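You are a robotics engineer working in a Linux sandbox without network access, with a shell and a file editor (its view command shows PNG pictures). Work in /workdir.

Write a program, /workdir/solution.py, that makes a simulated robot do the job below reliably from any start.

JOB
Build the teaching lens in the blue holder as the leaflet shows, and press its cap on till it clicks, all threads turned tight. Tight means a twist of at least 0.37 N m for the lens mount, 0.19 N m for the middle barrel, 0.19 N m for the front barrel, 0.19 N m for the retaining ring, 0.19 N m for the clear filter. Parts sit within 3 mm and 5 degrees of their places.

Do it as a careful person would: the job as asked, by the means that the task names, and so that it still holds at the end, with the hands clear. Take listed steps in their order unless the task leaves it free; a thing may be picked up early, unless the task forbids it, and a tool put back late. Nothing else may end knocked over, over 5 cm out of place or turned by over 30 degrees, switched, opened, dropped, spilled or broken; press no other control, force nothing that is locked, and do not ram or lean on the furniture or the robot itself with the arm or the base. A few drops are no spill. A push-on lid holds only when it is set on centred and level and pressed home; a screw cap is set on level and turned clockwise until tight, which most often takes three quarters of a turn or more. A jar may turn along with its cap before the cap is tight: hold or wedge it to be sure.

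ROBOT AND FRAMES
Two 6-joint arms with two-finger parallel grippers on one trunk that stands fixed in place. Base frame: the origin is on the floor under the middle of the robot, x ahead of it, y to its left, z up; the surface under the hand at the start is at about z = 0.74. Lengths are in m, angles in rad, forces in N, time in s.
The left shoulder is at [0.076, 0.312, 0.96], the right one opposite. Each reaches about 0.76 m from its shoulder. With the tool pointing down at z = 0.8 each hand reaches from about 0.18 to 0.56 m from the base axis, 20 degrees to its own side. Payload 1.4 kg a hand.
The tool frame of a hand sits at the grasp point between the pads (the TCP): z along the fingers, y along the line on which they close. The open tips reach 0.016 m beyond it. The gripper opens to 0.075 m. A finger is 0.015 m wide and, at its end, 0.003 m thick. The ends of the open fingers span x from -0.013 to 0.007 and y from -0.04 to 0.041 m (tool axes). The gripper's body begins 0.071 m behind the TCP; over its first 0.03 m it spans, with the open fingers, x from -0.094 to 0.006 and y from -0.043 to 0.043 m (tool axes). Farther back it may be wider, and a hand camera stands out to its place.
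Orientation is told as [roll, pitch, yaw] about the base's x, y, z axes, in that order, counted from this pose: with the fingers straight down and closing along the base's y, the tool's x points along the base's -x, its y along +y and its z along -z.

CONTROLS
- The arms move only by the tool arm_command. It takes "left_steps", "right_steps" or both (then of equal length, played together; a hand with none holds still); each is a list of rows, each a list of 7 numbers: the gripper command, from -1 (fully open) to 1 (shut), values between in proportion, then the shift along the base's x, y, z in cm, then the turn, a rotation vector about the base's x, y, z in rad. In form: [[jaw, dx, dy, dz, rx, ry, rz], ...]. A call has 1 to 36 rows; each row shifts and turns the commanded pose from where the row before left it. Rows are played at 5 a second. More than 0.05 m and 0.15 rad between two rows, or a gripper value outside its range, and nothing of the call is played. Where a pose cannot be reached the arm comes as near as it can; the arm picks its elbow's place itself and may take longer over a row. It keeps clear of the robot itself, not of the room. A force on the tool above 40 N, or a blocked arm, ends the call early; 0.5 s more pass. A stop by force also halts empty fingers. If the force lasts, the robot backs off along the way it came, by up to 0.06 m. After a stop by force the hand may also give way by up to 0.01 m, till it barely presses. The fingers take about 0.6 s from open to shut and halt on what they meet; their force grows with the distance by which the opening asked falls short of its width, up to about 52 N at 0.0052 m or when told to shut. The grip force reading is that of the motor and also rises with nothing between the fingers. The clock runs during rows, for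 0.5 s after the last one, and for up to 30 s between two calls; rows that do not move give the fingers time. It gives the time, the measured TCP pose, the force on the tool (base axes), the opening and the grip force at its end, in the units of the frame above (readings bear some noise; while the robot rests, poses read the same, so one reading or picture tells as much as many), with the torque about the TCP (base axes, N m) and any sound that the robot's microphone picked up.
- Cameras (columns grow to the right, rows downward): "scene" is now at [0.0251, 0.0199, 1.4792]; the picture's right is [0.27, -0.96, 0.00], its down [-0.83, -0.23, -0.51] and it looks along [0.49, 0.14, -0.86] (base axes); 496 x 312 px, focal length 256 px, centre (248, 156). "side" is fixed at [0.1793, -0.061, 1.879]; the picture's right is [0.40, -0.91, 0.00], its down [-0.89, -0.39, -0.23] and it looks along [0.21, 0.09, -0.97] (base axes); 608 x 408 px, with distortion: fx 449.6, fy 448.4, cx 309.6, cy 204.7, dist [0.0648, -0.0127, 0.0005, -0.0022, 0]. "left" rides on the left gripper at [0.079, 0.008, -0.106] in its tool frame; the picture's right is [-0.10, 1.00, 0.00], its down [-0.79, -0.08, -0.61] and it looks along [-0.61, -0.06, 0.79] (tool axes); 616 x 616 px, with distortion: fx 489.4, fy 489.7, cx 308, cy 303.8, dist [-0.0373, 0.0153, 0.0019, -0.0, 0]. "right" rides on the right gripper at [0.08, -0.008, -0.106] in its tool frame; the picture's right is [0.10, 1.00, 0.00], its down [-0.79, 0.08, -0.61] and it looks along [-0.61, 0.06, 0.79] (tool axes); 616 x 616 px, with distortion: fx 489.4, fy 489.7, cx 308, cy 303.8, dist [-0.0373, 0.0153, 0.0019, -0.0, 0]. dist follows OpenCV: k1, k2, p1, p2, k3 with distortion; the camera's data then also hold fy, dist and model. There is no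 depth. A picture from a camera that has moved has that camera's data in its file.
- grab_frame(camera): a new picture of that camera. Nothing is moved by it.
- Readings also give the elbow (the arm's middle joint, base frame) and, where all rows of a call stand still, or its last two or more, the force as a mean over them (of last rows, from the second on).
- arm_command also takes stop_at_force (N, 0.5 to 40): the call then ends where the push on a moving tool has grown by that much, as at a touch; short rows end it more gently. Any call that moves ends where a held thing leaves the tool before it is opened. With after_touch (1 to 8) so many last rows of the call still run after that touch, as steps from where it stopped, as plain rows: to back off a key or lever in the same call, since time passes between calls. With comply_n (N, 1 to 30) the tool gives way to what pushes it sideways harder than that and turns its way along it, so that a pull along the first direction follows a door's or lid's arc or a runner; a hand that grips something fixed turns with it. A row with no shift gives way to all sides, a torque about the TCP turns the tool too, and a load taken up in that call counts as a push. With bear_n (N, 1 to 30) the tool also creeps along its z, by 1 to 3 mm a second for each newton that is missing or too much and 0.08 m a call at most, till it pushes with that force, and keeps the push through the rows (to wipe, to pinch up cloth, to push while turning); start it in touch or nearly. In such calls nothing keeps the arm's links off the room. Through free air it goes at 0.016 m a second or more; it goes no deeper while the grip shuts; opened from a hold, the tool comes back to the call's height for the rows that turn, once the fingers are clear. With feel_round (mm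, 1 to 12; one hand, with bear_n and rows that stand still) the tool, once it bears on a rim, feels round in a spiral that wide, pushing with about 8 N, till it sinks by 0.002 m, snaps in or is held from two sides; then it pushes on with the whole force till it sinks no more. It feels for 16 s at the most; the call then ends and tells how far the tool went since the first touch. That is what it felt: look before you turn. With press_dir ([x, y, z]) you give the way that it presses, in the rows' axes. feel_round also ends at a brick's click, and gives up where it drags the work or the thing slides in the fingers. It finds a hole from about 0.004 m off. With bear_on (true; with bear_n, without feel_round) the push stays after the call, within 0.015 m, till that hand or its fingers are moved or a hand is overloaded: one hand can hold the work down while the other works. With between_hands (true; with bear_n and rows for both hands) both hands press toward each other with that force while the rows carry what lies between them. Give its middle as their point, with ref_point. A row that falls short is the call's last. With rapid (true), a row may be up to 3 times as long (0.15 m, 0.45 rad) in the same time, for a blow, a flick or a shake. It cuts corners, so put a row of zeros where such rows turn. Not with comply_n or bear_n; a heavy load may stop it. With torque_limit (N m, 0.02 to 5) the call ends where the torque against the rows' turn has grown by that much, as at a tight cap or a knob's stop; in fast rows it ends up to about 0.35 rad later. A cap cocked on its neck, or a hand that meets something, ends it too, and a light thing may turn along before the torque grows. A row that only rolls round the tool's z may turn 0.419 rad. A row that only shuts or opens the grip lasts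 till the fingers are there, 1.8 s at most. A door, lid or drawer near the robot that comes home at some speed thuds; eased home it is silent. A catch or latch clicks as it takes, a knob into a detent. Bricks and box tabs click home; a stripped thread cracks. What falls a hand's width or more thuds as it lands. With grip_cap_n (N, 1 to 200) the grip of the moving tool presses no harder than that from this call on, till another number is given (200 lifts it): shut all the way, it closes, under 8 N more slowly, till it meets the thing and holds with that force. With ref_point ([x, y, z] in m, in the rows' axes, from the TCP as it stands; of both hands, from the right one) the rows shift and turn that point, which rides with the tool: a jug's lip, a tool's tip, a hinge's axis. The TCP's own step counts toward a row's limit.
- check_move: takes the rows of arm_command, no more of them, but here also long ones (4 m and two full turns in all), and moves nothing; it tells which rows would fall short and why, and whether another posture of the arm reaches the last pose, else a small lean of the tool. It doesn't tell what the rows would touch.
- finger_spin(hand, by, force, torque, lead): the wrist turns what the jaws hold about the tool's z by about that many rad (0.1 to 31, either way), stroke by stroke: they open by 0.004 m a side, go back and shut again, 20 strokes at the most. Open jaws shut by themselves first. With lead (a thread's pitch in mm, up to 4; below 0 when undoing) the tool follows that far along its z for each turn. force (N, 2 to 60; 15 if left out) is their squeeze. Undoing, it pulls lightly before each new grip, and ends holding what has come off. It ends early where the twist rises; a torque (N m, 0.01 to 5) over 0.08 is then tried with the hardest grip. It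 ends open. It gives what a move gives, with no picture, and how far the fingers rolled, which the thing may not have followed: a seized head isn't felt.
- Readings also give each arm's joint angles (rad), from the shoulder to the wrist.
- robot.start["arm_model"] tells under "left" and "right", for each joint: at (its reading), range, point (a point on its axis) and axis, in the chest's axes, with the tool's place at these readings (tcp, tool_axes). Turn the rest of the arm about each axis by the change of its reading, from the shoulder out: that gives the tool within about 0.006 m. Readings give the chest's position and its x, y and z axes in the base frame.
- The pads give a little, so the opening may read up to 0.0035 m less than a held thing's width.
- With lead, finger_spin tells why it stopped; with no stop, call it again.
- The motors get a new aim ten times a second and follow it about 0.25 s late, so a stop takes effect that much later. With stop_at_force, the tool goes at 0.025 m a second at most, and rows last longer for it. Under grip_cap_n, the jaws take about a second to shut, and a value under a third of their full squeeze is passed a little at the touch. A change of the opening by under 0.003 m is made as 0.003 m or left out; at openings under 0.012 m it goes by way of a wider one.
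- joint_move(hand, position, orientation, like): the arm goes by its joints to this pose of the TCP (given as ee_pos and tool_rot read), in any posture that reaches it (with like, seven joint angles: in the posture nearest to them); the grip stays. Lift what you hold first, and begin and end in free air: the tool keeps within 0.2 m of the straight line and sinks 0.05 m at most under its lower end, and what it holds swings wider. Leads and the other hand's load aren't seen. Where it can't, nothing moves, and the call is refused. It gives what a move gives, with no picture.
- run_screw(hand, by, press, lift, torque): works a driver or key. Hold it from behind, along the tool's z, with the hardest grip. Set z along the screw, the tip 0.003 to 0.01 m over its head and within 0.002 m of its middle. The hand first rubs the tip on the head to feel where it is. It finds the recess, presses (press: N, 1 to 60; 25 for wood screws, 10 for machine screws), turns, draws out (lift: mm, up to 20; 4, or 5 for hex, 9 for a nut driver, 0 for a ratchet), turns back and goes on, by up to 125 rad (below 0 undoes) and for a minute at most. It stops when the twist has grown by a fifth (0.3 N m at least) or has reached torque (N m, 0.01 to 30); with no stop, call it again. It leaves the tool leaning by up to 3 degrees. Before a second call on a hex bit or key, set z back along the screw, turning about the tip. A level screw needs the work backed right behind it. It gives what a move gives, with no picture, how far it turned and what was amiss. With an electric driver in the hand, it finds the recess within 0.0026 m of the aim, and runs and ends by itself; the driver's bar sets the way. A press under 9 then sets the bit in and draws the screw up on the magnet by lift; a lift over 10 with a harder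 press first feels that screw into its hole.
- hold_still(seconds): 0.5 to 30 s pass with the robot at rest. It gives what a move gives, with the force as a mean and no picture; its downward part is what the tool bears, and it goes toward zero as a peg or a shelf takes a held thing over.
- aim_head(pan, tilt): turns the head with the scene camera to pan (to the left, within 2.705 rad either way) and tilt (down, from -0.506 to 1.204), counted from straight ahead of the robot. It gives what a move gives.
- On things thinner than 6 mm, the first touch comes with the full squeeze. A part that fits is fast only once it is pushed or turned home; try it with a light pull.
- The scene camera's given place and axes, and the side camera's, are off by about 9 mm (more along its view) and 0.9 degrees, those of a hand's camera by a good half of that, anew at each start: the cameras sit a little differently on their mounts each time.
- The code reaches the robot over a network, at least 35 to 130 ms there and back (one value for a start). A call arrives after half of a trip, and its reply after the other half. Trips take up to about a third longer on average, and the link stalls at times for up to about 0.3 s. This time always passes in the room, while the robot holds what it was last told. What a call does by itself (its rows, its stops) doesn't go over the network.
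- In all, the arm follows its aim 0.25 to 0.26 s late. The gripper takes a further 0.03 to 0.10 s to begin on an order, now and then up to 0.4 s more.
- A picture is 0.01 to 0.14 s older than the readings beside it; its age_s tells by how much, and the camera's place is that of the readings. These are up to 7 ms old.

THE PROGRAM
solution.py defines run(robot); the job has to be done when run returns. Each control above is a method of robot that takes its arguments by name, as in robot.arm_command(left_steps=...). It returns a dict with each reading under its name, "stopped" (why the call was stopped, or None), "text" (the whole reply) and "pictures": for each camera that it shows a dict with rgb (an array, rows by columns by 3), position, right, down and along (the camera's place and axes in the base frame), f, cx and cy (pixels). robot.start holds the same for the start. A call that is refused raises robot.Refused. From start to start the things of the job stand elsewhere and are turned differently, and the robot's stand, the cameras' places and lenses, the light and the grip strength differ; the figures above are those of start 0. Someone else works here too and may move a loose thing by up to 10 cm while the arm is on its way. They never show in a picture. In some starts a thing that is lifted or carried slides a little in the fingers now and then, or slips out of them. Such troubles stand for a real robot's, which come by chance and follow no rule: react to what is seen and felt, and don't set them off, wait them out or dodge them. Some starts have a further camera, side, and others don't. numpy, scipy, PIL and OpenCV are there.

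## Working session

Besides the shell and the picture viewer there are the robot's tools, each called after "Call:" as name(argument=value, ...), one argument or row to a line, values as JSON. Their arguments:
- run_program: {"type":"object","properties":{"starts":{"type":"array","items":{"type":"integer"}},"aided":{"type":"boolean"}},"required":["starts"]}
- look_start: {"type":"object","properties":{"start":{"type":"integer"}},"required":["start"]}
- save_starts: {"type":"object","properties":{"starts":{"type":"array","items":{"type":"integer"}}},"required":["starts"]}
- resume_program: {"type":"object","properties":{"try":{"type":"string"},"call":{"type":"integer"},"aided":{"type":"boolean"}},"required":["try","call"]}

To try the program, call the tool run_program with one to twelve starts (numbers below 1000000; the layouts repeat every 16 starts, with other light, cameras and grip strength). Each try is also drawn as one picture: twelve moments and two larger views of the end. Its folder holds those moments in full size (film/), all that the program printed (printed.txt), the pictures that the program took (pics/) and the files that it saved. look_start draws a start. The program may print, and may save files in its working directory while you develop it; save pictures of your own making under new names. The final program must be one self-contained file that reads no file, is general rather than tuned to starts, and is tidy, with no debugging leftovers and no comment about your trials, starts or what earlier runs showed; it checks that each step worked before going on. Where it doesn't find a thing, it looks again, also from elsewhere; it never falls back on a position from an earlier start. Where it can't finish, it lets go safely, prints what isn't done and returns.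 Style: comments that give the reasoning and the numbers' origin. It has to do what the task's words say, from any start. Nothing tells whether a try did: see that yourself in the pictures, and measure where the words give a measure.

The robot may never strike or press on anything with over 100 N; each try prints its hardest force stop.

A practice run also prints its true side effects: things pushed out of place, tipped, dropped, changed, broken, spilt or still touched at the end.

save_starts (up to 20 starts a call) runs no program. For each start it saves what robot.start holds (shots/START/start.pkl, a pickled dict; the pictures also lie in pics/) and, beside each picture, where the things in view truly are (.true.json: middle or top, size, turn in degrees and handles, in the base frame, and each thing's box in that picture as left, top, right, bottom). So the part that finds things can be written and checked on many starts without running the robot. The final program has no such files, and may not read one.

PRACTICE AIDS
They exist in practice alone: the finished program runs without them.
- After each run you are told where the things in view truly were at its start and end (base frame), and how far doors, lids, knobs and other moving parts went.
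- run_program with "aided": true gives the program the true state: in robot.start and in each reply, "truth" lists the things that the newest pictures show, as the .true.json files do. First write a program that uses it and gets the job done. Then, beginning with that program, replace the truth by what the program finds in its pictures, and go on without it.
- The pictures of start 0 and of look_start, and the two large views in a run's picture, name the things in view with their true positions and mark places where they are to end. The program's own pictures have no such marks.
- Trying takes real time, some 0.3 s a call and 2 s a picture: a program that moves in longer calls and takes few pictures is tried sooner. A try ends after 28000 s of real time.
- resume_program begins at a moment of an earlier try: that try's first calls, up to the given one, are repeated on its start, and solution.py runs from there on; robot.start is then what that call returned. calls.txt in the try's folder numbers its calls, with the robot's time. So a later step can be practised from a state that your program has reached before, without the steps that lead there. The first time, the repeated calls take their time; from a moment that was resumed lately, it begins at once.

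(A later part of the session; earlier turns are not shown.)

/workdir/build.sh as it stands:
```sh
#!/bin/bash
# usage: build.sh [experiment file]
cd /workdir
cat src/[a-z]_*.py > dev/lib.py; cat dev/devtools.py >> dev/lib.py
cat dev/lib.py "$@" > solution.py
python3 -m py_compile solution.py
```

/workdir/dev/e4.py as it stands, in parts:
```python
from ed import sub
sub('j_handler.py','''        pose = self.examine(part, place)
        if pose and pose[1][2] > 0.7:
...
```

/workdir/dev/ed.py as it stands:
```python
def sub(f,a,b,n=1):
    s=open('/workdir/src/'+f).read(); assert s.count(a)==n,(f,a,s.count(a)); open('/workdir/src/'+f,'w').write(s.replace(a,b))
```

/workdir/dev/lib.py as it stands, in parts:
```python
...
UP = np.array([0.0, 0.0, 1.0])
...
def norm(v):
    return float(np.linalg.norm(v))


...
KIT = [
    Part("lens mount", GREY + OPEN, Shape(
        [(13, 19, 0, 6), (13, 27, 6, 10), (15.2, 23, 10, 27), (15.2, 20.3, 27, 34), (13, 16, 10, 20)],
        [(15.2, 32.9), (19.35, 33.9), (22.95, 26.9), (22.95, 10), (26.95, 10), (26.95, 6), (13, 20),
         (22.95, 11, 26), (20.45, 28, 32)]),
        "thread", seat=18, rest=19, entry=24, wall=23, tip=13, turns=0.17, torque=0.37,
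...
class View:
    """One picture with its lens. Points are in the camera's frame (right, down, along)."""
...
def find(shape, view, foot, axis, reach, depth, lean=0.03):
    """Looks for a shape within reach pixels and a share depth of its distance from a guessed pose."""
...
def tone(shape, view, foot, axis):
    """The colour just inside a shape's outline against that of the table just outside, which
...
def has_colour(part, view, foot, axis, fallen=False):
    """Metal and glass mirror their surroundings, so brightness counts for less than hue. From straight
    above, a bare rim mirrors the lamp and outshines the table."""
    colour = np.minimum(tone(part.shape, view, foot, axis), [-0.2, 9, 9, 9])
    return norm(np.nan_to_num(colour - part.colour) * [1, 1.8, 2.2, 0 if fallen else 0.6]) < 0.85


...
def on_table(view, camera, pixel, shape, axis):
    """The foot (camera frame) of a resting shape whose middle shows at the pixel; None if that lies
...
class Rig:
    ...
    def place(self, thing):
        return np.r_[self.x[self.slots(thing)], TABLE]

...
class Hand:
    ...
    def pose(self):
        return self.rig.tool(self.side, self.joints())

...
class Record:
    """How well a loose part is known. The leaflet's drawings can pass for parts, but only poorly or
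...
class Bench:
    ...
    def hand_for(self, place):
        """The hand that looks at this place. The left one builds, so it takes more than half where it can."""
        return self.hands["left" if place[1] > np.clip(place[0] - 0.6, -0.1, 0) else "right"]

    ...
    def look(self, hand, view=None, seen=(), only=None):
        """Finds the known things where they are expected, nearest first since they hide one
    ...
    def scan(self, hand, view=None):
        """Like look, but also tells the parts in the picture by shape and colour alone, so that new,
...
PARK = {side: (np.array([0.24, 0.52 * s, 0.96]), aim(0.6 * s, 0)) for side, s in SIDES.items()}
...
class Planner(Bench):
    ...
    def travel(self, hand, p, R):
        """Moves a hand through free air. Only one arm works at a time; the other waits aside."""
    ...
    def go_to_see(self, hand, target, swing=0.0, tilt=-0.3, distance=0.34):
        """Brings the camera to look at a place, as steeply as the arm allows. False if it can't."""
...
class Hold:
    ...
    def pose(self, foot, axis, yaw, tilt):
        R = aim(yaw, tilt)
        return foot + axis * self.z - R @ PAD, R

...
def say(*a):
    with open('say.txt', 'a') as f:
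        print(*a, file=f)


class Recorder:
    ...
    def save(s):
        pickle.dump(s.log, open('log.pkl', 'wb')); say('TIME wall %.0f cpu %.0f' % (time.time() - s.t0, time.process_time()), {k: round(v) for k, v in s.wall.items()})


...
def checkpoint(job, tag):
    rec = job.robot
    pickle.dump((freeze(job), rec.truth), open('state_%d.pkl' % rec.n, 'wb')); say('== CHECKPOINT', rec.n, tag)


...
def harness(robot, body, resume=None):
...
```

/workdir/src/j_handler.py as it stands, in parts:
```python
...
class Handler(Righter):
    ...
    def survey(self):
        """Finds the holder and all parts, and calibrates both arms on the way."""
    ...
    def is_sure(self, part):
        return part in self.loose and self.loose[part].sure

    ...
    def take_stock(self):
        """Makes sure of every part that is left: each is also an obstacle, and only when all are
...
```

```bash
cd /workdir; sed -n 1660,2222p solution.py
```

```text
            hand.set_jaws(jaw_gap(part.shape.radius))
            hand.go(p + UP * max(0.0, FLOOR + 0.02 - lowest(hand_balls(hand.side, p, R, WIDE_OPEN))), R, step=0.02)


# ----------------------------------------------------------------------------------------------
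# Finding, taking up and setting down the parts
# ----------------------------------------------------------------------------------------------

# Places to look at. From 0.34 m a picture covers about 0.4 by 0.3 m.
STATIONS = [np.array([x, y, TABLE]) for i, y in enumerate((0.2, 0.4, 0.6, 0.02, -0.18, -0.4))
            for x in (0.32, 0.47, 0.62)[::(-1) ** (i + 1)]]
# Swing, tilt and distance of views of the holder that differ enough to tell the joints' errors apart.
CALIBRATION_VIEWS = [(0, -0.1, 0.33), (0.6, 0.1, 0.28), (-0.6, -0.1, 0.28), (-0.5, 0.4, 0.26), (0.1, 0.3, 0.22)]


class Handler(Righter):
    def blue_places(self):
        """Places of the blue patches in the work area as the head camera sees it, largest first."""
        for pan in (0.2, -0.4, 0.7):
            self.call("aim_head", pan=pan, tilt=1.0)
            view = View(self.call("grab_frame", camera="scene")["pictures"]["scene"])
            red, green, blue = np.moveaxis(view.rgb.astype(int), 2, 0)
            bluish = (blue - red > 35) & (blue - green > 15)
            _, _, stats, centres = cv2.connectedComponentsWithStats(bluish.astype(np.uint8))
            eye, axes = view.given
            for i in np.argsort(-stats[1:, cv2.CC_STAT_AREA])[:3] + 1:
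                ray = axes @ view.rays(centres[i])[0]
                place = eye + ray * (TABLE + 0.015 - eye[2]) / ray[2]
                if in_work_area(place):
                    yield np.r_[place[:2], TABLE]

    def calibrate(self, hand):
        """Learns an arm's errors afresh from views of the holder, which can't be mistaken for anything
        else. False unless all views but one at most agree."""
        rig, found = self.rig, []
        rig.forget(hand.side)
        for swing, tilt, distance in CALIBRATION_VIEWS:
            if self.go_to_see(hand, rig.place(HOLDER), swing, tilt, distance):
                view = self.picture(hand)
                if not found:
                    rig.reset(rig.first[hand.side] + rig.MOUNT, *measure_mount(hand.side, [view]))
                seen = self.look(hand, view, only=[HOLDER])
                found.append(bool(seen))
                if seen:
                    self.look(hand, view, seen)
        return any(found) and found.count(False) < 2

    def survey(self):
        """Finds the holder and all parts, and calibrates both arms on the way."""
        left, right = self.hands.values()
        for hand in (left, right):
            hand.move(line(*hand.pose(), *PARK[hand.side], 0.04, 0.12))
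        for place in self.blue_places():
            self.rig.put(HOLDER, place, 0.015)
            if self.calibrate(left):
                break
        else:
            raise Trouble("the holder was not found")
        for hand in (left, right):
            if hand is right and not self.calibrate(right):
                self.calibrate(right)
            for target in STATIONS:
                if hand is self.hand_for(target) and self.go_to_see(hand, target):
                    self.scan(hand)

    def is_sure(self, part):
        return part in self.loose and self.loose[part].sure

    def confirm(self, part, lenient=False):
        """Looks from several sides at the place where the part is thought to be. If lenient, a poor
        fit will do that shows in all of them."""
        hand = self.hand_for(self.rig.place(part))
        for swing, tilt in ((0.5, 0.1), (-0.5, 0.1), (0, -0.3)):
            if self.go_to_see(hand, self.rig.place(part), swing, tilt, 0.27):
                self.scan(hand)
            if self.is_sure(part) or part not in self.loose:
                break
        else:
            self.loose[part].sure = lenient and len(self.loose[part].eyes) > 2
        return self.is_sure(part)

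    def stand_up(self, part, place):
        """Sets the part at this place on its foot if need be. False if it isn't there."""
        pose = self.examine(part, place)
        if pose is None:
            return False
        for other in list(self.loose):  # A fallen part may have been taken for another one.
            if not self.is_sure(other) and norm((self.rig.place(other) - place)[:2]) < part.shape.radius:
                del self.loose[other]
        if pose[1][2] > 0.7:
            self.note_standing(part, pose[0], 0.004)
        else:
            self.set_right(part, *pose)
        return True

    def search_from(self, hand, part, sweep):
        """Looks for a part from where the hand is, and follows up what shows. Unless it was dropped,
        the first sweep expects it to stand."""
        self.loose.pop(part, None)
        view = self.picture(hand)
        seen = self.scan(hand, view)
        self.block_hand(hand, view)
        for thing, fit in seen.items():
            if thing is not part:
                view.block(hull_points(self.shape_of(thing), fit.foot, fit.axis), 3)
        eye, axes, _ = self.rig.camera(hand.side, view.q)
        if part in self.loose and self.confirm(part, lenient=sweep == 2):
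            return True
        if not sweep and part not in self.dropped:
            return False
        fits = [fit for _, fit in sightings([part], view, (eye, axes), fallen=True) if fit.score > 0.48]
        fit = max(fits, key=lambda fit: fit.evidence, default=None)
        return fit is not None and self.stand_up(part, eye + axes @ (fit.foot + fit.axis * part.shape.height / 2))

    def search(self, part):
        """Looks for a part where it was last seen, then everywhere, then from other sides."""
        last = self.rig.place(part)
        if in_work_area(last) and self.confirm(part):
            return
        stations = sorted(STATIONS, key=lambda station: norm(station - last))
        stations.sort(key=lambda station, first=self.hand_for(stations[0]): self.hand_for(station) is not first)
        for sweep, view in enumerate(((0, 0.0, 0.3), (0.7, -0.2, 0.27), (-0.7, 0.1, 0.27))):
            for target in filter(in_work_area, [last] + stations):
                self.check_clock()
                hand = self.hand_for(target)
                if self.go_to_see(hand, target, *view) and self.search_from(hand, part, sweep):
                    return
        self.loose.pop(part, None)
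        raise DeadEnd(f"the {part.name} was not found")

    def take_stock(self):
        """Makes sure of every part that is left: each is also an obstacle, and only when all are
        accounted for can none have been taken for a similar one."""
        for _ in range(2 * len(KIT)):
            unsure = [part for part in KIT if part not in self.built and not self.is_sure(part)]
            dropped = [part for part in KIT if part not in self.built and part in self.dropped]
            if unsure:
                self.search(min(unsure, key=lambda part: part not in self.loose))
            elif dropped:
                self.stand_up(dropped[0], self.rig.place(dropped[0]))
            else:
                return
        raise Trouble("the parts could not all be made out")

    def pick(self, hand, part, yaw, tilt):
        """Takes the part up. False if things turn out not to stand as the grip was planned for."""
        rig, planned = self.rig, self.rig.place(part)
        hand.jaw = jaw_command(jaw_gap(part.wall))
        p, R = grip_pose(part, planned, yaw, tilt)
        p = p + UP * clear_height(hand.side, p, R)
        for distance in np.arange(0.16, 0.24, 0.01):
            pose = self.viewpoint(hand, planned + UP * part.shape.height / 2, yaw, tilt, distance)
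            if hand.reaches(*pose) and self.travel_gap(hand, *pose) > 0.016:
                p = pose[0]
                break
        self.travel(hand, p, R)
        if part not in self.scan(hand):
            self.loose[part] = Record()
            return False
        p, R = grip_pose(part, rig.place(part), yaw, tilt)
        if (norm(rig.place(part) - planned) > 0.006
                or self.grip_gap(hand, p, R, jaw_gap(part.wall), self.posts([part])) < 0.0015):
            return False
        above = p + UP * clear_height(hand.side, p, R)
        self.travel(hand, above, R)
        hand.go(p + UP * 0.004, R)
        if part not in self.look(hand):
            rig.loosen(hand.side)
            if part not in self.look(hand):
                hand.go(above, R)
                return False
        hand.take(part, rig.place(part), yaw, tilt)
        del self.loose[part]
        p, R = hand.pose()
        hand.go(np.r_[p[:2], above[2]], R, step=0.02)
        self.measure_load(hand, self.picture(hand))
        return True

    def lower(self, hand, base, yaw, entry):
        """Lowers the held part along the vertical through base till it rests; returns the height of
        its foot. Above the height entry, where it is still free, its drift is steered against. A
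        push of a few newtons tells resting on something from the joints' sticking."""
        least, stalls = 1.0, 0
        for step in range(50):
            miss = hand.held()[0] - base
            stalls = stalls + 1 if miss[2] > least - 0.0007 else 0
            if stalls == 4:
                break
            least = min(least, miss[2])
            if step and not stalls and miss[2] > entry - 0.002:
                hand.bias[:2] -= 0.6 * miss[:2]
            hand.bias[2] = 0
            pose = hand.pose_to_hold(base + UP * (miss[2] - (0.002 if stalls else 0.004)), yaw)
            hand.move([pose] * 2, push=stalls and 1 + 0.7 * stalls)
        return miss[2]

    def set_down(self, hand, spot, yaw):
        part = hand.load
        p, R = hand.pose_to_hold(spot, yaw)
        rise = clear_height(hand.side, p, R)
        self.travel(hand, p + UP * rise, R)
        view = self.picture(hand)
        self.measure_load(hand, view)
        self.scan(hand, view)
        hand.go(*hand.pose_to_hold(spot + UP * 0.012, yaw))
        if self.lower(hand, spot, yaw, 0.0) > 0.005:
            raise Trouble(f"something is in the way of the {part.name}")
        self.note_standing(part, hand.held()[0], 0.002)
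        hand.let_go()
        p, R = hand.pose()
        hand.go(p + UP * rise, R, step=0.02)
        self.look(hand)

    def relay(self, part, away_from=None):
        """Moves a part to a free spot that is handy for the left arm. False if there is no way to."""
        for _, yaw, tilt, side in self.relay_grips(part, self.posts([part])):
            hand = self.hands[side]
            if self.free_spot(hand, part, tilt, away_from):
                if self.pick(hand, part, yaw, tilt):
                    self.put_aside(hand, away_from)
                return True
        return False

    def put_aside(self, hand, away_from=None):
        R = hand.pose_to_hold(np.zeros(3), 0.0)[1]
        spot = self.free_spot(hand, hand.load, math.acos(-R[2, 2]), away_from)
        if spot is None:
            raise Trouble(f"no room to set the {hand.load.name} down")
        self.set_down(hand, *spot)

    def make_room(self):
        """Moves away, while that can still be done, the parts that the growing lens would shut in."""
        for part in KIT[len(self.built) + 1:]:
            for _ in range(3):
                self.take_stock()
                if norm(self.rig.place(part) - self.rig.place(HOLDER)) > 0.3:
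                    break
                posts = self.posts(KIT[:KIT.index(part) + 1], lens_height(part))
                if any(self.best_grip(hand, part, self.rig.place(part), RELAY_TILTS, posts, 0.006)
                       for hand in self.hands.values()) or not self.relay(part):
                    break

    def fetch(self, part):
        """Gets the part into the left hand: as it stands, else by way of a free spot, else after
        moving a neighbour that is in the way."""
        left = self.hands["left"]
        for _ in range(10):
            self.take_stock()
            foot = self.rig.place(part)
            grip = self.best_grip(left, part, foot, self.building_tilts(part), self.posts([part]))
            if grip:
                if self.pick(left, part, *grip[1:]):
                    return
            elif not self.relay(part):
                near = sorted(set(self.loose) - {part}, key=lambda other: norm(self.rig.place(other) - foot))
                if not any(self.relay_grips(part, self.posts([part, other])) and self.relay(other, foot)
                           for other in near[:3]):
                    break
        raise Trouble(f"the {part.name} could not be taken")


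# ----------------------------------------------------------------------------------------------
# Building the lens
# ----------------------------------------------------------------------------------------------

class Job(Handler):
    turned = 0.0  # how far the current part has been screwed in
    tight = False  # whether it has been felt to be tight

    def is_fastened(self, part):
        return self.tight or part.fit == "snap" and ("snap" in self.heard or "click" in self.heard)

    def look_at_work(self, hand):
        """One picture shows both the held part and the lens, so their offset is free of the arm's errors."""
        view = self.picture(hand)
        self.measure_load(hand, view)
        self.look(hand, view)

    def approach(self, hand, yaw):
        """Carries the part low, where a fall does little harm, till it is near a lens that has grown tall."""
        foot, base = hand.held()[0], self.rig.place(HOLDER)
        way = (foot - base) * [1, 1, 0]
        if self.stack.height > foot[2] - TABLE:
            for distance in np.arange(0.1, norm(way) - 0.04, 0.03):
                pose = hand.pose_to_hold(base + way / norm(way) * distance + UP * (FLOOR + 0.014 - TABLE), yaw)
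                if self.travel_gap(hand, *pose) > 0.018 and len(self.route(hand, hand.pose(), pose) or ()) == 1:
                    self.travel(hand, *pose)
                    return

    def insert(self, hand):
        """Brings the held part down onto its seat, or onto the start of its thread."""
        part, rig = hand.load, self.rig
        yaw = bearing(hand.side, rig.place(HOLDER)) + (0.6 if part.fit == "thread" else 0)
        above = max(self.stack.height, FLOOR - TABLE) + 0.014
        self.approach(hand, yaw)
        self.travel(hand, *hand.pose_to_hold(rig.place(HOLDER) + UP * above, yaw))
        if not part.soft:  # In the light grip, a part that meets a rim would swivel and wedge.
            hand.set_jaws(0)
        self.look_at_work(hand)
        if hand.tip_height() < part.tip - 0.003:
            raise Trouble(f"the {part.name} is held too low")
        # It is in when it is lower than half way from rim to rest; the pads yield 0.8 mm to the push.
        limit = (part.rest + part.entry) / 2 - 0.0008
        for _ in range(3):
            for _ in range(3):
                p, R = hand.pose_to_hold(rig.place(HOLDER) + UP * (self.stack.height + 0.007), yaw)
                hand.go(p, R)
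                hand.settle(p, R, hand.grasp[0], tries=2)
                self.look_at_work(hand)
                if norm((hand.held()[0] - rig.place(HOLDER))[:2]) < 0.0015:
                    break
            base = rig.place(HOLDER)
            for _ in range(4):
                z = self.lower(hand, base, yaw, part.entry)
                if z < min(limit, part.rest + 0.0025):
                    return
                limit += 0.0005  # The height may be misjudged by a millimetre.
                # It stands on a rim, where the soft wrist can't slide it. So it is lifted off and
                # aimed 1 mm beyond the axis, in case the axis is misjudged too.
                miss = (hand.held()[0] - base)[:2]
                hand.bias[:2] -= miss * (1 + 0.001 / max(norm(miss), 0.0001))
                hand.move([hand.pose_to_hold(base + UP * (z + 0.003), yaw)] * 3)
            self.look_at_work(hand)
            hand.bias = np.zeros(6)
        raise Trouble(f"the {part.name} does not go in")

    def swung(self, p, R, angle, step):
        """Poses that turn a pose about the lens's axis."""
        base, n = self.rig.place(HOLDER), max(1, math.ceil(abs(angle) / step))
        turns = [turn(angle * k / n) for k in range(1, n + 1)]
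        return [(base + T @ (p - base), T @ R) for T in turns]

    def swing_range(self, hand, part, tilt):
        """The yaws between which the hand can turn a part on the lens."""
        base = self.rig.place(HOLDER)
        ends = []
        for step in (-0.1, 0.1):
            yaw = bearing(hand.side, base)
            for _ in range(12):
                if not hand.reaches(*grip_pose(part, base + UP * (part.rest + 0.003), yaw + step, tilt), 0.008):
                    break
                yaw += step
            ends.append(yaw)
        return ends

    def foot_on_thread(self, part):
        done = np.clip(self.turned / (part.turns * 2 * math.pi), 0, 1)
        return self.rig.place(HOLDER) + UP * (part.rest + done * (part.seat - part.rest))

    def regrip(self, hand, part, yaw, tilt):
        """Lets go, swings the open fingers round to this yaw and grips again."""
        hand.let_go()
        foot, now = self.foot_on_thread(part), yaw_of(hand.pose()[1])
        p, R = grip_pose(part, foot + UP * 0.002, now, tilt)
        hand.move([(p, R)] + self.swung(p, R, yaw - now, 0.14))
        hand.take(part, foot, yaw, tilt, firm=True)

    def screw(self, hand, part):
        """Turns the part in, stroke by stroke, and tightens it. One that jams long before its
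        thread's end has gone on askew and is taken off again."""
        tilt, thread = self.building_tilts(part)[0], part.turns * 2 * math.pi
        low, high = self.swing_range(hand, part, tilt)
        while self.turned < thread + 8:  # It may take a few strokes to catch.
            # A firmer push on the first stroke makes the thread catch.
            stopped = self.stroke(hand, low, push=1.0 if self.turned else 3.0, torque_limit=0.4)
            if stopped or hand.read("ft_torque")[2] > 0.25:
                self.regrip(hand, part, (low + high) / 2 + 0.3, tilt)
                if self.tighten(hand, part):
                    if self.turned > 0.7 * thread:
                        self.tight = True
                        return
                    break
            self.regrip(hand, part, high, tilt)
        self.turned = min(self.turned, thread)
        while self.turned > -0.5:
            self.regrip(hand, part, low, tilt)
            self.stroke(hand, high)
        self.turned = 0.0
        raise Trouble(f"the thread of the {part.name} does not run")

    def stroke(self, hand, yaw, **options):
        """Turns the held part about the lens's axis to this yaw. Returns why it stopped short, or None."""
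        p, R = hand.pose()
        hand.bias[2:] = 0
        stopped = hand.play(self.swung(p, R, yaw - yaw_of(R), 0.1), **options)
        self.turned += yaw_of(R) - yaw_of(hand.pose()[1])
        if norm((hand.held()[0] - self.rig.place(HOLDER))[:2]) > 0.007:
            raise Trouble(f"the {hand.load.name} has wandered off its thread")
        return stopped

    def tighten(self, hand, part):
        """Twists in small steps up to 0.2 N m more than is asked (the reading is good to 0.05 N m,
        and the fingers slip only at over 1 N m). False if the part just turns on."""
        for pose in self.swung(*hand.pose(), -0.6, 0.03):
            hand.move([pose] * 3, push=1.0)
            if hand.read("ft_torque")[2] > max(part.torque + 0.2, 0.5):
                return True
        self.turned += 0.6
        return False

    def press(self, hand, part):
        """Presses the cap harder and harder, till it snaps home or the fingers begin to slide down on
        it. Push fits take 30 N at the most."""
        p, R = hand.pose()
        for force in np.arange(5.0, 33.0, 3.0):
            hand.move([(p, R)] * 3, push=force)
            if self.is_fastened(part):
                return
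            if hand.held()[0][2] < TABLE + part.seat - 0.005:
                break
        hand.move([hand.pose()] * 3)
        raise Trouble("the cap does not click")

    def is_seated(self, part, found):
        return (found is not None and found[1] < 0.07
                and norm(found[0] - self.rig.place(HOLDER) - UP * part.seat) < 0.0025)

    def is_at_lens(self, hand):
        return norm((hand.pose()[0] - self.rig.place(HOLDER))[:2]) < 0.04

    def rise(self, hand, by):
        """Raises the hand, and returns the pose aimed at. Swung aside it reaches less high, so at the lens
        it swings back as it goes, if need be."""
        p, R = hand.pose()
        goal = p + UP * max(by, 0.0), R
        if self.is_at_lens(hand) and not hand.reaches(*goal):
            goal = self.swung(*goal, bearing(hand.side, p) - yaw_of(R), math.pi)[-1]
        hand.bias = np.zeros(6)
        hand.go(*goal)
        return goal

    def lift_off(self, hand):
        """Raises the held part above what stands there. False if it is fast."""
        if not hand.comes_up():
            return False
        self.rise(hand, max(FLOOR, TABLE + self.stack.height * self.is_at_lens(hand)) + 0.014 - hand.held()[0][2])
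        return True

    def inspect(self, hand, part):
        """Lifts the open hand off the lens and looks for the part there, from up to three sides unless
        it shows seated. Returns its foot and lean, or None."""
        top, found = max(self.stack.height, part.rest + part.shape.height, 0.045), None
        p, R = self.rise(hand, TABLE + top + 0.035 - hand.pose()[0][2])
        for swing in (None, 0.5, -0.5):
            if swing:
                hand.go(*self.swung(p, R, bearing(hand.side, p) + swing - yaw_of(R), math.pi)[-1])
            view = self.picture(hand)
            self.look(hand, view)
            found = self.place_on_lens(hand, view, part) or found
            if self.is_seated(part, found):
                break
        return found

    def retake(self, hand, part, foot):
        """Grips a part that stands on the lens, from the hand's place above it."""
        yaw, tilt = bearing(hand.side, foot), self.building_tilts(part)[0]
        p, R = grip_pose(part, foot, yaw, tilt)
        hand.jaw = jaw_command(jaw_gap(part.wall))
        hand.go(np.r_[p[:2], max(hand.pose()[0][2], p[2] + part.shape.height)], R)
        hand.go(p + UP * 0.004, R)
        hand.take(part, foot, yaw, tilt, firm=not part.soft)

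    def holds(self, hand):
        try:
            self.measure_load(hand, self.picture(hand))
        except Trouble:
            return False
        return True

    def recover(self, part):
        """After a mishap: lifts the hands clear and sets down what they still hold, unless it is fast
        on the lens. Returns the foot and lean of the current part if it has stayed on the lens."""
        found = None
        felt = (self.foot_on_thread(part), 0.0) if self.turned else None  # in case it doesn't show
        for hand in self.hands.values():
            load, at_lens = hand.load, self.is_at_lens(hand)
            foot = hand.held()[0] if load else None
            if load and self.lift_off(hand):
                felt = None
                if self.holds(hand):
                    self.turned = 0.0
                    self.put_aside(hand)
                    continue
                self.lose(load, foot)
            elif load:
                felt = felt or at_lens and (foot, 0.0)
                hand.let_go()
            hand.load = None
            if not at_lens:
                self.rise(hand, FLOOR + 0.03 - hand.pose()[0][2])
            hand.set_jaws(WIDE_OPEN)
            if at_lens and hand.side == "left" and part not in self.loose:
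                found = self.inspect(hand, part)
        return found or felt or None

    def fit(self, part, found):
        """Fits the part, from the table or from where it was found on the lens."""
        hand = self.hands["left"]
        if found is None:
            self.turned = 0.0
            self.make_room()
            self.fetch(part)
        else:
            self.retake(hand, part, found[0])
        if not self.turned:
            self.heard = ""
            if found is None or self.lift_off(hand):
                self.insert(hand)
            else:
                self.lower(hand, self.rig.place(HOLDER), yaw_of(hand.pose()[1]), 0.0)
        if part.fit == "thread":
            self.screw(hand, part)
        elif part.fit == "snap":
            self.press(hand, part)
        hand.let_go()
        return self.inspect(hand, part)

    def add(self, part):
        """Tries until the part is in place. A loose part that has been felt to reach its seat counts
        as seated unless a picture shows otherwise."""
        self.turned, self.tight, self.heard = 0.0, False, ""
        found, mishap = None, False
        for _ in range(16):
            self.check_clock()
            try:
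                found = self.recover(part) if mishap else self.fit(part, found)
            except Trouble as trouble:
                print(f"Trouble: {trouble}")
                mishap = True
                continue
            if self.is_fastened(part) or part.fit == "loose" and (self.is_seated(part, found) or not (found or mishap)):
                self.built.append(part)
                self.stack = self.stack.carrying(part.shape, part.seat)
                return
            mishap = False
        raise DeadEnd(f"the {part.name} could not be fitted")

    def build(self):
        self.survey()
        for part in KIT[len(self.built):]:
            self.add(part)
        self.travel(self.hands["left"], *PARK["left"])

    def give_up(self):
        """Leaves things safe as far as that can be done: nothing in the fingers, the hands aside."""
        steps = [lambda: self.recover(KIT[min(len(self.built), len(KIT) - 1)])]
        steps += [lambda hand=hand: self.travel(hand, *PARK[hand.side]) for hand in self.hands.values()]
        for step in steps:
            try:
                step()
            except (Trouble, DeadEnd) as trouble:
                print(f"Could not clear away: {trouble}")


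def run(robot):
    job = Job(robot)
    try:
        job.build()
    except (Trouble, DeadEnd) as trouble:
        print(f"Stopped: {trouble}")
        job.give_up()
    missing = [part.name for part in KIT if part not in job.built]
    print("Not fitted: " + ", ".join(missing) if missing else "The lens is built and its cap has clicked.")
```

```bash
cd /workdir; ls dev; cat dev/devtools.py | head -60; cat dev/res.py dev/main.py
```

```text
M1.pkl
ba.pkl
crop.py
devtools.py
drops.py
e1.py
e2.py
e3.py
e4.py
e5.py
e6.py
e7.py
ed.py
fall.py
fall.txt
fing.py
fits
fits.py
kin.py
lay0.pkl
lay1.pkl
lay10.pkl
lay11.pkl
lay12.pkl
lay13.pkl
lay14.pkl
lay15.pkl
lay2.pkl
lay3.pkl
lay4.pkl
lay5.pkl
lay6.pkl
lay7.pkl
lay8.pkl
lay9.pkl
lib.py
libold.py
main.py
models0.py
models1.py
mont.py
obs_004_start14.pkl
obs_007_start11.pkl
obs_007_start12.pkl
obs_007_start5.pkl
off.py
pics.py
plan.py
poses.pkl
poses.py
refine.py
replay.py
replay_lib.pkl
replay_libold.pkl
res.py
rig_020_start100.pkl
rig_020_start101.pkl
rig_020_start102.pkl
rig_020_start103.pkl
rig_020_start96.pkl
rig_020_start97.pkl
rig_020_start98.pkl
rig_020_start99.pkl
rig_021_start104.pkl
rig_021_start105.pkl
rig_021_start106.pkl
rig_021_start107.pkl
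rig_021_start108.pkl
rig_021_start109.pkl
rig_021_start110.pkl
rig_021_start111.pkl
t1.py
t10.py
t11.py
t12.py
t13.py
t14.py
t15.py
t16.py
t17.py
t18.py
t2.py
t20.py
t21.py
t3.py
t30.pkl
t30.py
t31.py
t32.pkl
t32.py
t33.py
t34.py
t35.py
t36.py
t37.py
t38.pkl
t38.py
t39.py
t4.py
t40.pkl
t40.py
t41.py
t42.py
t43.py
t44.py
t45.pkl
t45.py
t46.py
t47.py
t5.py
t50.py
t51.py
t52.py
t53.py
t54.py
t55.py
t56.py
t57.py
t58.py
t59.pkl
t59.py
t6.py
t60.py
t61.py
t62.py
t63.py
t64.py
t65.py
t66.py
t67.py
t68.py
t69.py
t7.py
t70.py
t71.py
t72.py
t73.py
t74.py
t75.py
t76.py
t77.py
t78.py
t79.py
t8.py
t80.py
t81.py
t82.py
t83.py
t9.py
t90.py
t91.py
t92.py
t93.py
truecal.pkl
under.py
vis0.py
x0.py
x1.py
x2.py
x3.py
x4.py
x5.py
x6.py
x7.py
x8.py
y1.py
y2.py
y2a.py
y2b.py
y3.py
z1.py
z2.py
z3.py
z4.py
z5.py
z6.py
z7.py


# ---- development only
import pickle, traceback, time, sys
np.set_printoptions(precision=4, suppress=True, linewidth=200)


def say(*a):
    with open('say.txt', 'a') as f:
        print(*a, file=f)


class Recorder:
    def __init__(s, robot, n=0):
        s.r = robot; s.start = robot.start; s.Refused = robot.Refused; s.n = n; s.log = []; s.truth = {}; s.job = None; s.wall = {}; s.t0 = time.time()
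        s.std = set(robot.start) | {h + x for h in SIDES for x in ('_mean force', " joints allow a turn about the tool's z of")} | {'truth'}
        s.note(robot.start)

    def note(s, r):
        for t in r.get('truth') or []:
            s.truth[t['name']] = t

    def __getattr__(s, name):
        def f(**k):
            t0 = time.time(); r = getattr(s.r, name)(**k); s.n += 1; s.note(r); s.wall[name] = s.wall.get(name, 0) + time.time() - t0
            e = dict(n=s.n, name=name, k=k, r={a: b for a, b in r.items() if a not in ('pictures', 'text')})
            if name == 'grab_frame':
                e['state'] = freeze(s.job); say('#%d picture' % s.n, k['camera'])
            elif name == 'arm_command':
                h = 'left' if 'left_steps' in k else 'right'; e['cmd0'] = s.job.hands[h].command
                p, R = s.job.rig.tool(h, np.array(r[h + '_joint angles'])[[0, 1, 3, 4, 5, 6]])
                say('#%d t=%.0f %s rows %d' % (s.n, r['clock'], h[0], len(k[h + '_steps'])), 'p', p, 'yaw %.2f' % yaw_of(R), 'F', r.get(h + '_mean force') or r[h + '_force'], 'T', r[h + '_ft_torque'],
                    'op', r[h + '_opening'], r[h + '_finger_force'], {a: b for a, b in k.items() if 'steps' not in a} or '', r['stopped'] or '', {a: b for a, b in r.items() if a not in s.std} or '')
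            s.log.append(e)
            return r
        return f

    def save(s):
        pickle.dump(s.log, open('log.pkl', 'wb')); say('TIME wall %.0f cpu %.0f' % (time.time() - s.t0, time.process_time()), {k: round(v) for k, v in s.wall.items()})


def freeze(job):
    ix = lambda p: None if p is None else THINGS.index(p)
    d = {k: v for k, v in job.__dict__.items() if k not in ("robot", "hands", "rig", "stack", "last", "survey")}
    import io
    class P(pickle.Pickler):
        def persistent_id(s, o): return ('part', THINGS.index(o)) if isinstance(o, Part) else ('record', pickle.dumps(o.__dict__)) if isinstance(o, Record) else None
    b = io.BytesIO()
    P(b).dump(dict(job=d, rig=job.rig.__dict__, stack=job.stack.__dict__, last={a: v for a, v in job.last.items() if a not in ('pictures', 'text')},
                   hands={h: {k: v for k, v in x.__dict__.items() if k not in ('job', 'rig')} for h, x in job.hands.items()}))
    return b.getvalue()


def thaw(job, data):
    import io
    class U(pickle.Unpickler):
        def persistent_load(s, i):
            if i[0] == 'part': return THINGS[i[1]]
            r = Record(); r.__dict__.update(pickle.loads(i[1])); return r
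    d = U(io.BytesIO(data)).load()
RESUME = None


def run(robot):
    harness(robot, Job.build, RESUME)
```

```bash
cd /workdir; cat src/[a-z]_*.py > dev/lib.py; cat dev/devtools.py >> dev/lib.py; cd dev; cat > t100.py <<'EOF'
from lib import *
import json
from PIL import Image
def load(run, n):
    import glob
    f = glob.glob(f'../runs/{run}/pics/{n:03d}_*.png')[0]
    d = json.load(open(f[:-4] + '.json')); d['rgb'] = np.array(Image.open(f).convert('RGB'))
    return View(d), d
if __name__ == '__main__':
    part = KIT[10]
    # pixel in the 180 px, rotated montage
    for n, px in [(114,(25,136)),(118,(88,137)),(122,(88,137)),(125,(90,137)),(129,(90,137)),(132,(88,139)),(136,(93,138)),(139,(91,136)),(144,(136,133)),(147,(35,145)),(151,(87,138)),(154,(90,138)),(217,(90,138)),(221,(89,137)),(224,(90,138)),(328,(91,138)),(332,(90,138)),(335,(89,137)),(338,(90,138))]:
        v, d = load('049_start209', n)
        pix = 616 - np.array(px) * 616 / 180
        eye, axes = v.given
        axis = UP @ axes
        foot = on_table(v, v.given, pix, part.shape, UP)
        fit = find(part.shape, v, foot, axis, 25, 0.12, 0.08)
        print(n, 'score %.2f' % fit.score, 'share %.2f' % fit.share, 'tone', tone(part.shape, v, fit.foot, fit.axis).round(2), has_colour(part, v, fit.foot, fit.axis), (eye + axes @ fit.foot).round(3), (axes @ fit.axis).round(2), 'dist %.2f' % norm(fit.foot))
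EOF
python3 t100.py
```

```text
114 score 0.56 share 0.96 tone [-0.24 -0.01 -0.03 -0.08] True [0.637 0.303 0.733] [ 0.01 -0.01  1.  ] dist 0.22
118 score 0.44 share 1.00 tone [-0.42 -0.01 -0.04 -0.27] True [0.629 0.301 0.735] [-0.02  0.    1.  ] dist 0.27
122 score 0.46 share 1.00 tone [-0.28 -0.03 -0.02 -0.2 ] True [0.637 0.302 0.723] [ 0.   -0.02  1.  ] dist 0.28
125 score 0.41 share 1.00 tone [-0.23 -0.02 -0.02 -0.14] True [0.637 0.299 0.725] [-0.03 -0.01  1.  ] dist 0.28
129 score 0.40 share 1.00 tone [-0.41 -0.01 -0.02 -0.24] True [0.623 0.296 0.743] [-0.01 -0.    1.  ] dist 0.29
132 score 0.41 share 1.00 tone [-0.37 -0.02 -0.03 -0.26] True [0.629 0.298 0.735] [-0.02  0.    1.  ] dist 0.27
136 score 0.47 share 1.00 tone [-0.28 -0.03 -0.04 -0.2 ] True [0.638 0.301 0.722] [-0.   -0.01  1.  ] dist 0.28
139 score 0.46 share 1.00 tone [-0.26 -0.03 -0.03 -0.16] True [0.633 0.299 0.73 ] [0.03 0.06 1.  ] dist 0.27
144 score 0.45 share 1.00 tone [-0.35 -0.   -0.02 -0.16] True [0.613 0.305 0.744] [-0.02  0.04  1.  ] dist 0.30
147 score 0.39 share 1.00 tone [-0.32 -0.02 -0.01 -0.15] True [0.62  0.296 0.748] [-0.01 -0.02  1.  ] dist 0.29
151 score 0.45 share 1.00 tone [-0.39 -0.02 -0.03 -0.27] True [0.629 0.3   0.735] [-0.02  0.01  1.  ] dist 0.27
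154 score 0.44 share 1.00 tone [-0.26 -0.01 -0.02 -0.23] True [0.637 0.303 0.728] [-0.05 -0.01  1.  ] dist 0.28
217 score 0.43 share 1.00 tone [-0.45 -0.01 -0.02 -0.17] True [0.624 0.292 0.742] [ 0.06 -0.02  1.  ] dist 0.25
221 score 0.46 share 1.00 tone [-0.42 -0.01 -0.03 -0.24] True [0.637 0.302 0.724] [-0.02  0.04  1.  ] dist 0.28
224 score 0.44 share 1.00 tone [-0.26 -0.   -0.03 -0.25] True [0.637 0.303 0.728] [-0.08  0.01  1.  ] dist 0.28
328 score 0.57 share 1.00 tone [-0.4  -0.01 -0.03 -0.23] True [0.633 0.303 0.734] [-0.01  0.    1.  ] dist 0.27
332 score 0.43 share 1.00 tone [-0.43 -0.01 -0.01 -0.2 ] True [0.632 0.299 0.723] [0.01 0.01 1.  ] dist 0.28
335 score 0.45 share 1.00 tone [-0.29 -0.02 -0.05 -0.17] True [0.639 0.301 0.719] [ 0.02 -0.03  1.  ] dist 0.29
338 score 0.43 share 1.00 tone [-0.24 -0.01 -0.04 -0.12] True [0.637 0.299 0.725] [-0.02 -0.01  1.  ] dist 0.28
```

```bash
cd /workdir/runs/049_start209; python3 - <<'EOF'
from PIL import Image, ImageDraw
ids=[(114,(25,136)),(118,(88,137)),(125,(90,137)),(144,(136,133)),(147,(35,145)),(154,(90,138)),(335,(89,137)),(338,(90,138))]
W=400
im=Image.new('RGB',(4*W,2*W))
for k,(i,(x,y)) in enumerate(ids):
    p=Image.open(f'pics/{i}_left.png').convert('RGB').rotate(180)
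    x,y=int(x*616/180),int(y*616/180)
    p=p.crop((x-100,y-100,x+100,y+100)).resize((W,W),Image.LANCZOS)
    ImageDraw.Draw(p).text((5,5),str(i),fill=(255,255,0))
    im.paste(p,((k%4)*W,(k//4)*W))
im.save('/workdir/v/chk209b.png')
EOF
```

```text
(no output)
```

View /workdir/v/chk209b.png

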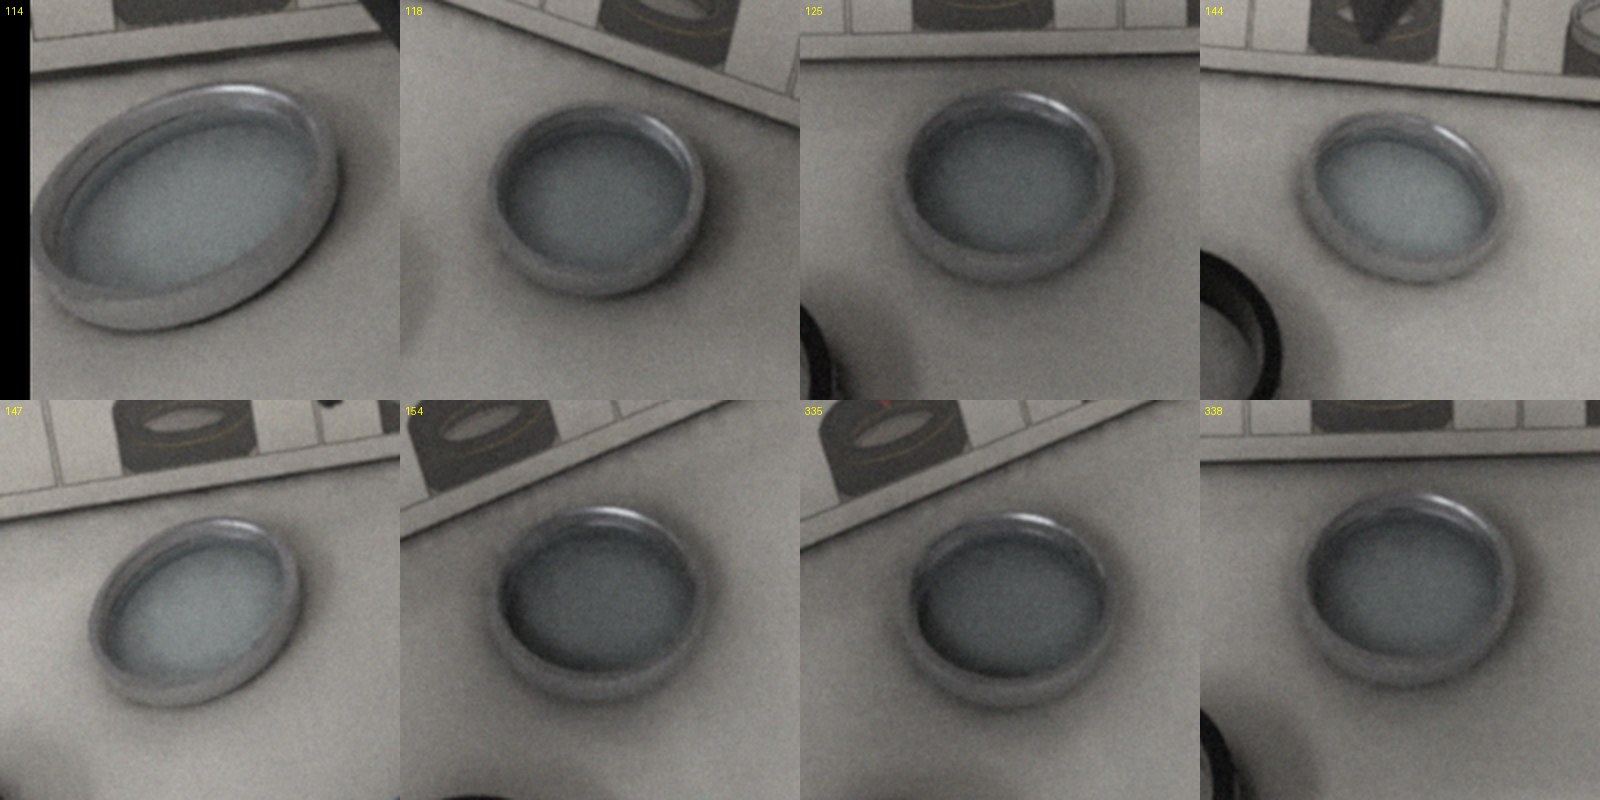

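```bash
cd /workdir/dev; ls ../runs/049_start209/pics/*.png | sed 's/.*pics\///; s/.png//' | sort -n | tail -32 | tr '\n' ' '; sed -n 60,140p devtools.py; cat z7.py | head -40
```

```text
918_left 921_left 924_left 927_left 931_left 939_left 943_left 947_left 960_left 964_left 968_left 982_left 985_left 998_left 1001_left 1005_left 1011_left 1016_left 1022_left 1105_left 1108_left 1112_left 1120_left 1124_left 1130_left 1187_left 1190_left 1194_left 1201_left 1205_left 1210_left 1231_left     d = U(io.BytesIO(data)).load()
    job.__dict__.update(d['job']); job.rig.__dict__.update(d['rig'])
    for h in SIDES: job.hands[h].__dict__.update(d['hands'][h])
    job.stack = HOLDER.shape
    for p in job.built: job.stack = job.stack.carrying(p.shape, p.seat)
    return d


def checkpoint(job, tag):
    rec = job.robot
    pickle.dump((freeze(job), rec.truth), open('state_%d.pkl' % rec.n, 'wb')); say('== CHECKPOINT', rec.n, tag)


def truly(job, *names):
    for n in names:
        t = job.robot.truth.get(n)
        if t: say('  TRUTH', n, t['centre'], 'foot', t['foot_top_z'], 'yaw', t['yaw'], 'tilt', t['tilt'])


def harness(robot, body, resume=None):
    rec = Recorder(robot, resume[1] if resume else 0); job = Job(rec); rec.job = job
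    if resume:
        try:
            data, truth = pickle.load(open('/workdir/runs/%s/state_%d.pkl' % resume, 'rb'))
        except FileNotFoundError:
            data, truth = next(e['state'] for e in pickle.load(open('/workdir/runs/%s/log.pkl' % resume[0], 'rb')) if e['n'] == resume[1]), {}
        thaw(job, data); rec.truth = truth
        if 'clock' not in robot.start:
            job.last = thaw(job, data)['last']; rec.std |= set(job.last)
    try:
        body(job)
    except Exception:
        say('ERROR', ' < '.join('%s:%d' % (f.name, f.lineno) for f in traceback.extract_tb(sys.exc_info()[2])[:0:-1]), repr(sys.exc_info()[1])); print(traceback.format_exc().strip().split('\n')[-1][:200])
    finally:
        rec.save()
# parts are let fall, tipped, one after the other; each has to be found and stood up again
def toss(job, part, rng):
    for _ in range(3):
        job.take_stock()
        grips = job.relay_grips(part, job.posts([part]))
        if not grips: return False
        _, yaw, tilt, side = grips[0]; hand = job.hands[side]
        if job.pick(hand, part, yaw, tilt): break
    else:
        return False
    p0 = hand.pose()[0]
    for _ in range(300):
        p = p0 + heading(rng.uniform(0, 6.28)) * rng.uniform(0, 0.15); p[2] = rng.uniform(0.82, 0.86)
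        R = aim(bearing(side, p) + rng.uniform(-1.2, 1.2), rng.uniform(-0.9, -0.45))
        if p[0] > 0.33 and -0.4 < p[1] < 0.55 and hand.reaches(p, R, 0.02) and job.travel_gap(hand, p, R) > 0.02 and gap_to_posts(np.array([[*p[:2], TABLE, 0.03]]), job.posts()) > 0.0 and job.route(hand, hand.pose(), (p, R)):
            job.travel(hand, p, R); break
    hand.set_jaws(WIDE_OPEN)
    say('    TOSS', part.name, hand.held()[0].round(3), hand.held()[1].round(2))
    job.call('hold_still', seconds=2.0)
    return True
def body(job):
    rng = np.random.default_rng(int(job.robot.start['pictures']['scene']['rgb'].astype(int).sum()))
    job.survey(); job.take_stock(); checkpoint(job, 'surveyed')
    for i in rng.permutation(12):
        if job.robot.n > 1000: break
        part = KIT[i]; n0 = job.robot.n; result = 'loops'
        try:
            if not toss(job, part, rng): continue
        except Trouble as e:
            say('TROUBLE', e)
        except DeadEnd as e:
            say('RESULT stock', e); break
        checkpoint(job, 'tossed ' + part.name); first = None
        for _ in range(6):
            try:
                job.recover(part)
                first = first or dict(job.robot.truth[part.name])
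                job.take_stock(); result = 'ok'; break
            except Trouble as e:
                say('TROUBLE', e)
```

```bash
cd /workdir/dev; cat > /tmp/e2.py <<'EOF'
from ed import sub
sub('j_handler.py', '''        """Looks from several sides at the place where the part is thought to be. If lenient, a poor
        fit will do that shows in all of them."""
        hand = self.hand_for(self.rig.place(part))
        for swing, tilt in ((0.5, 0.1), (-0.5, 0.1), (0, -0.3)):
            if self.go_to_see(hand, self.rig.place(part), swing, tilt, 0.27):
                self.scan(hand)
            if self.is_sure(part) or part not in self.loose:
                break
        else:
            self.loose[part].sure = lenient and len(self.loose[part].eyes) > 2
        return self.is_sure(part)
''', '''        """Looks from several sides at the place where the part is thought to be. In dim light, bare
        metal hardly stands out from the table, so what shows faintly from two places is looked at from
        closer by. If lenient, a poor fit will do that shows from three."""
        hand = self.hand_for(self.rig.place(part))
        for eyes, *view in CONFIRMING_VIEWS:
            if len(self.loose.get(part, Record()).eyes) >= eyes and self.go_to_see(hand, self.rig.place(part), *view):
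                self.scan(hand)
            if self.is_sure(part) or part not in self.loose:
                break
        else:
            self.loose[part].sure = lenient and len(self.loose[part].eyes) > 2
        return self.is_sure(part)
''')
sub('j_handler.py', '''CALIBRATION_VIEWS = [(0, -0.1, 0.33), (0.6, 0.1, 0.28), (-0.6, -0.1, 0.28), (-0.5, 0.4, 0.26), (0.1, 0.3, 0.22)]
''', '''CALIBRATION_VIEWS = [(0, -0.1, 0.33), (0.6, 0.1, 0.28), (-0.6, -0.1, 0.28), (-0.5, 0.4, 0.26), (0.1, 0.3, 0.22)]
# The same for a doubtful part, each after the number of places from which it must have shown by then.
CONFIRMING_VIEWS = [(0, 0.5, 0.1, 0.27), (0, -0.5, 0.1, 0.27), (0, 0, -0.3, 0.27),
                    (2, 0.4, 0.5, 0.22), (2, -0.4, 0.5, 0.22), (2, 0, 0.2, 0.21)]
''')
EOF
PYTHONPATH=/workdir/dev python3 /tmp/e2.py
cat > z8.py <<'EOF'
# survey, then scores of the faint parts from views at several distances
def body(job):
    job.survey(); checkpoint(job, 'surveyed')
    say('RESULT records', {p.name: (round(r.score, 2), len(r.eyes), r.sure) for p, r in job.loose.items()})
    n0 = job.robot.n
    job.take_stock(); checkpoint(job, 'stock')
    say('RESULT stock calls', job.robot.n - n0, {p.name: (round(r.score, 2), len(r.eyes), r.sure) for p, r in job.loose.items()})
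    part = KIT[10]; hand = job.hand_for(job.rig.place(part))
    for view in [v[1:] for v in CONFIRMING_VIEWS] + [(0.8, 0.5, 0.22), (-0.8, 0.5, 0.22), (0, 0.6, 0.23), (0, 0.7, 0.25), (0.5, 0.2, 0.2), (-0.5, 0.0, 0.2)]:
        if job.go_to_see(hand, job.rig.place(part), *view):
            seen = job.look(hand)
            say('RESULT view', view, part in seen and round(seen[part].score, 2), 'tilt %.2f' % math.acos(-hand.pose()[1][2, 2]))
        else:
            say('RESULT view', view, 'no way')
    job.travel(job.hands['left'], *PARK['left'])
def run(robot):
    harness(robot, body)
EOF
cd ..; ./build.sh dev/z8.py
```

```text
(no output)
```

Call:
run_program(
  starts=[209,219],
  aided=true,
)

```text
start 209: the program ran to its end; ended at 215 s after 119 calls; force stops 0; side effects: none; picture: runs/050_start209/film.png
truly, at the start (base frame, m): small lens cell middle [0.472, 0.135, 0.752], turned 0.0 degrees; aperture ring middle [0.577, 0.374, 0.749], turned -129.0 degrees; iris unit middle [0.523, 0.64, 0.749], turned -114.0 degrees; flat lens cell middle [0.53, 0.001, 0.747], turned -21.0 degrees; focus ring middle [0.435, 0.229, 0.752], turned -163.0 degrees; large lens cell middle [0.348, 0.413, 0.75], turned 167.0 degrees; lens mount middle [0.374, 0.332, 0.757], turned -164.0 degrees; middle barrel middle [0.511, -0.191, 0.76], turned -57.0 degrees; front barrel middle [0.595, 0.112, 0.762], turned -64.0 degrees; retaining ring middle [0.605, 0.022, 0.751], turned 77.0 degrees; clear filter middle [0.603, 0.22, 0.745], turned 174.0 degrees; front cap middle [0.439, -0.032, 0.746], turned 69.0 degrees
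truly, at the end (base frame, m): small lens cell middle [0.472, 0.135, 0.752], turned 0.0 degrees; aperture ring middle [0.577, 0.374, 0.749], turned -129.0 degrees; iris unit middle [0.523, 0.64, 0.749], turned -114.0 degrees; flat lens cell middle [0.53, 0.001, 0.747], turned -21.0 degrees; focus ring middle [0.435, 0.229, 0.752], turned -163.0 degrees; large lens cell middle [0.348, 0.413, 0.75], turned 167.0 degrees; lens mount middle [0.374, 0.332, 0.757], turned -164.0 degrees; middle barrel middle [0.511, -0.191, 0.76], turned -57.0 degrees; front barrel middle [0.595, 0.112, 0.762], turned -64.0 degrees; retaining ring middle [0.605, 0.022, 0.751], turned 77.0 degrees; clear filter middle [0.603, 0.22, 0.745], turned 174.0 degrees; front cap middle [0.439, -0.032, 0.746], turned 69.0 degrees

start 219: the program ran to its end; ended at 187 s after 122 calls; force stops 0; side effects: none; picture: runs/050_start219/film.png
truly, at the start (base frame, m): small lens cell middle [0.553, 0.078, 0.752], turned -104.0 degrees; aperture ring middle [0.443, 0.099, 0.749], turned 62.0 degrees; iris unit middle [0.559, 0.334, 0.749], turned -134.0 degrees; flat lens cell middle [0.538, -0.206, 0.747], turned -64.0 degrees; focus ring middle [0.333, 0.621, 0.752], turned -81.0 degrees; large lens cell middle [0.593, 0.236, 0.75], turned -162.0 degrees; lens mount middle [0.342, 0.088, 0.757], turned 134.0 degrees; middle barrel middle [0.389, -0.069, 0.76], turned 34.0 degrees; front barrel middle [0.631, 0.046, 0.762], turned 90.0 degrees; retaining ring middle [0.567, -0.079, 0.751], turned -114.0 degrees; clear filter middle [0.421, 0.188, 0.745], turned -85.0 degrees; front cap middle [0.671, -0.156, 0.746], turned 35.0 degrees
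truly, at the end (base frame, m): small lens cell middle [0.553, 0.078, 0.752], turned -104.0 degrees; aperture ring middle [0.443, 0.099, 0.749], turned 62.0 degrees; iris unit middle [0.559, 0.334, 0.749], turned -134.0 degrees; flat lens cell middle [0.538, -0.206, 0.747], turned -64.0 degrees; focus ring middle [0.333, 0.621, 0.752], turned -81.0 degrees; large lens cell middle [0.593, 0.236, 0.75], turned -162.0 degrees; lens mount middle [0.342, 0.088, 0.757], turned 134.0 degrees; middle barrel middle [0.389, -0.069, 0.76], turned 34.0 degrees; front barrel middle [0.631, 0.046, 0.762], turned 90.0 degrees; retaining ring middle [0.567, -0.079, 0.751], turned -114.0 degrees; clear filter middle [0.421, 0.188, 0.745], turned -85.0 degrees; front cap middle [0.671, -0.156, 0.746], turned 35.0 degrees
```

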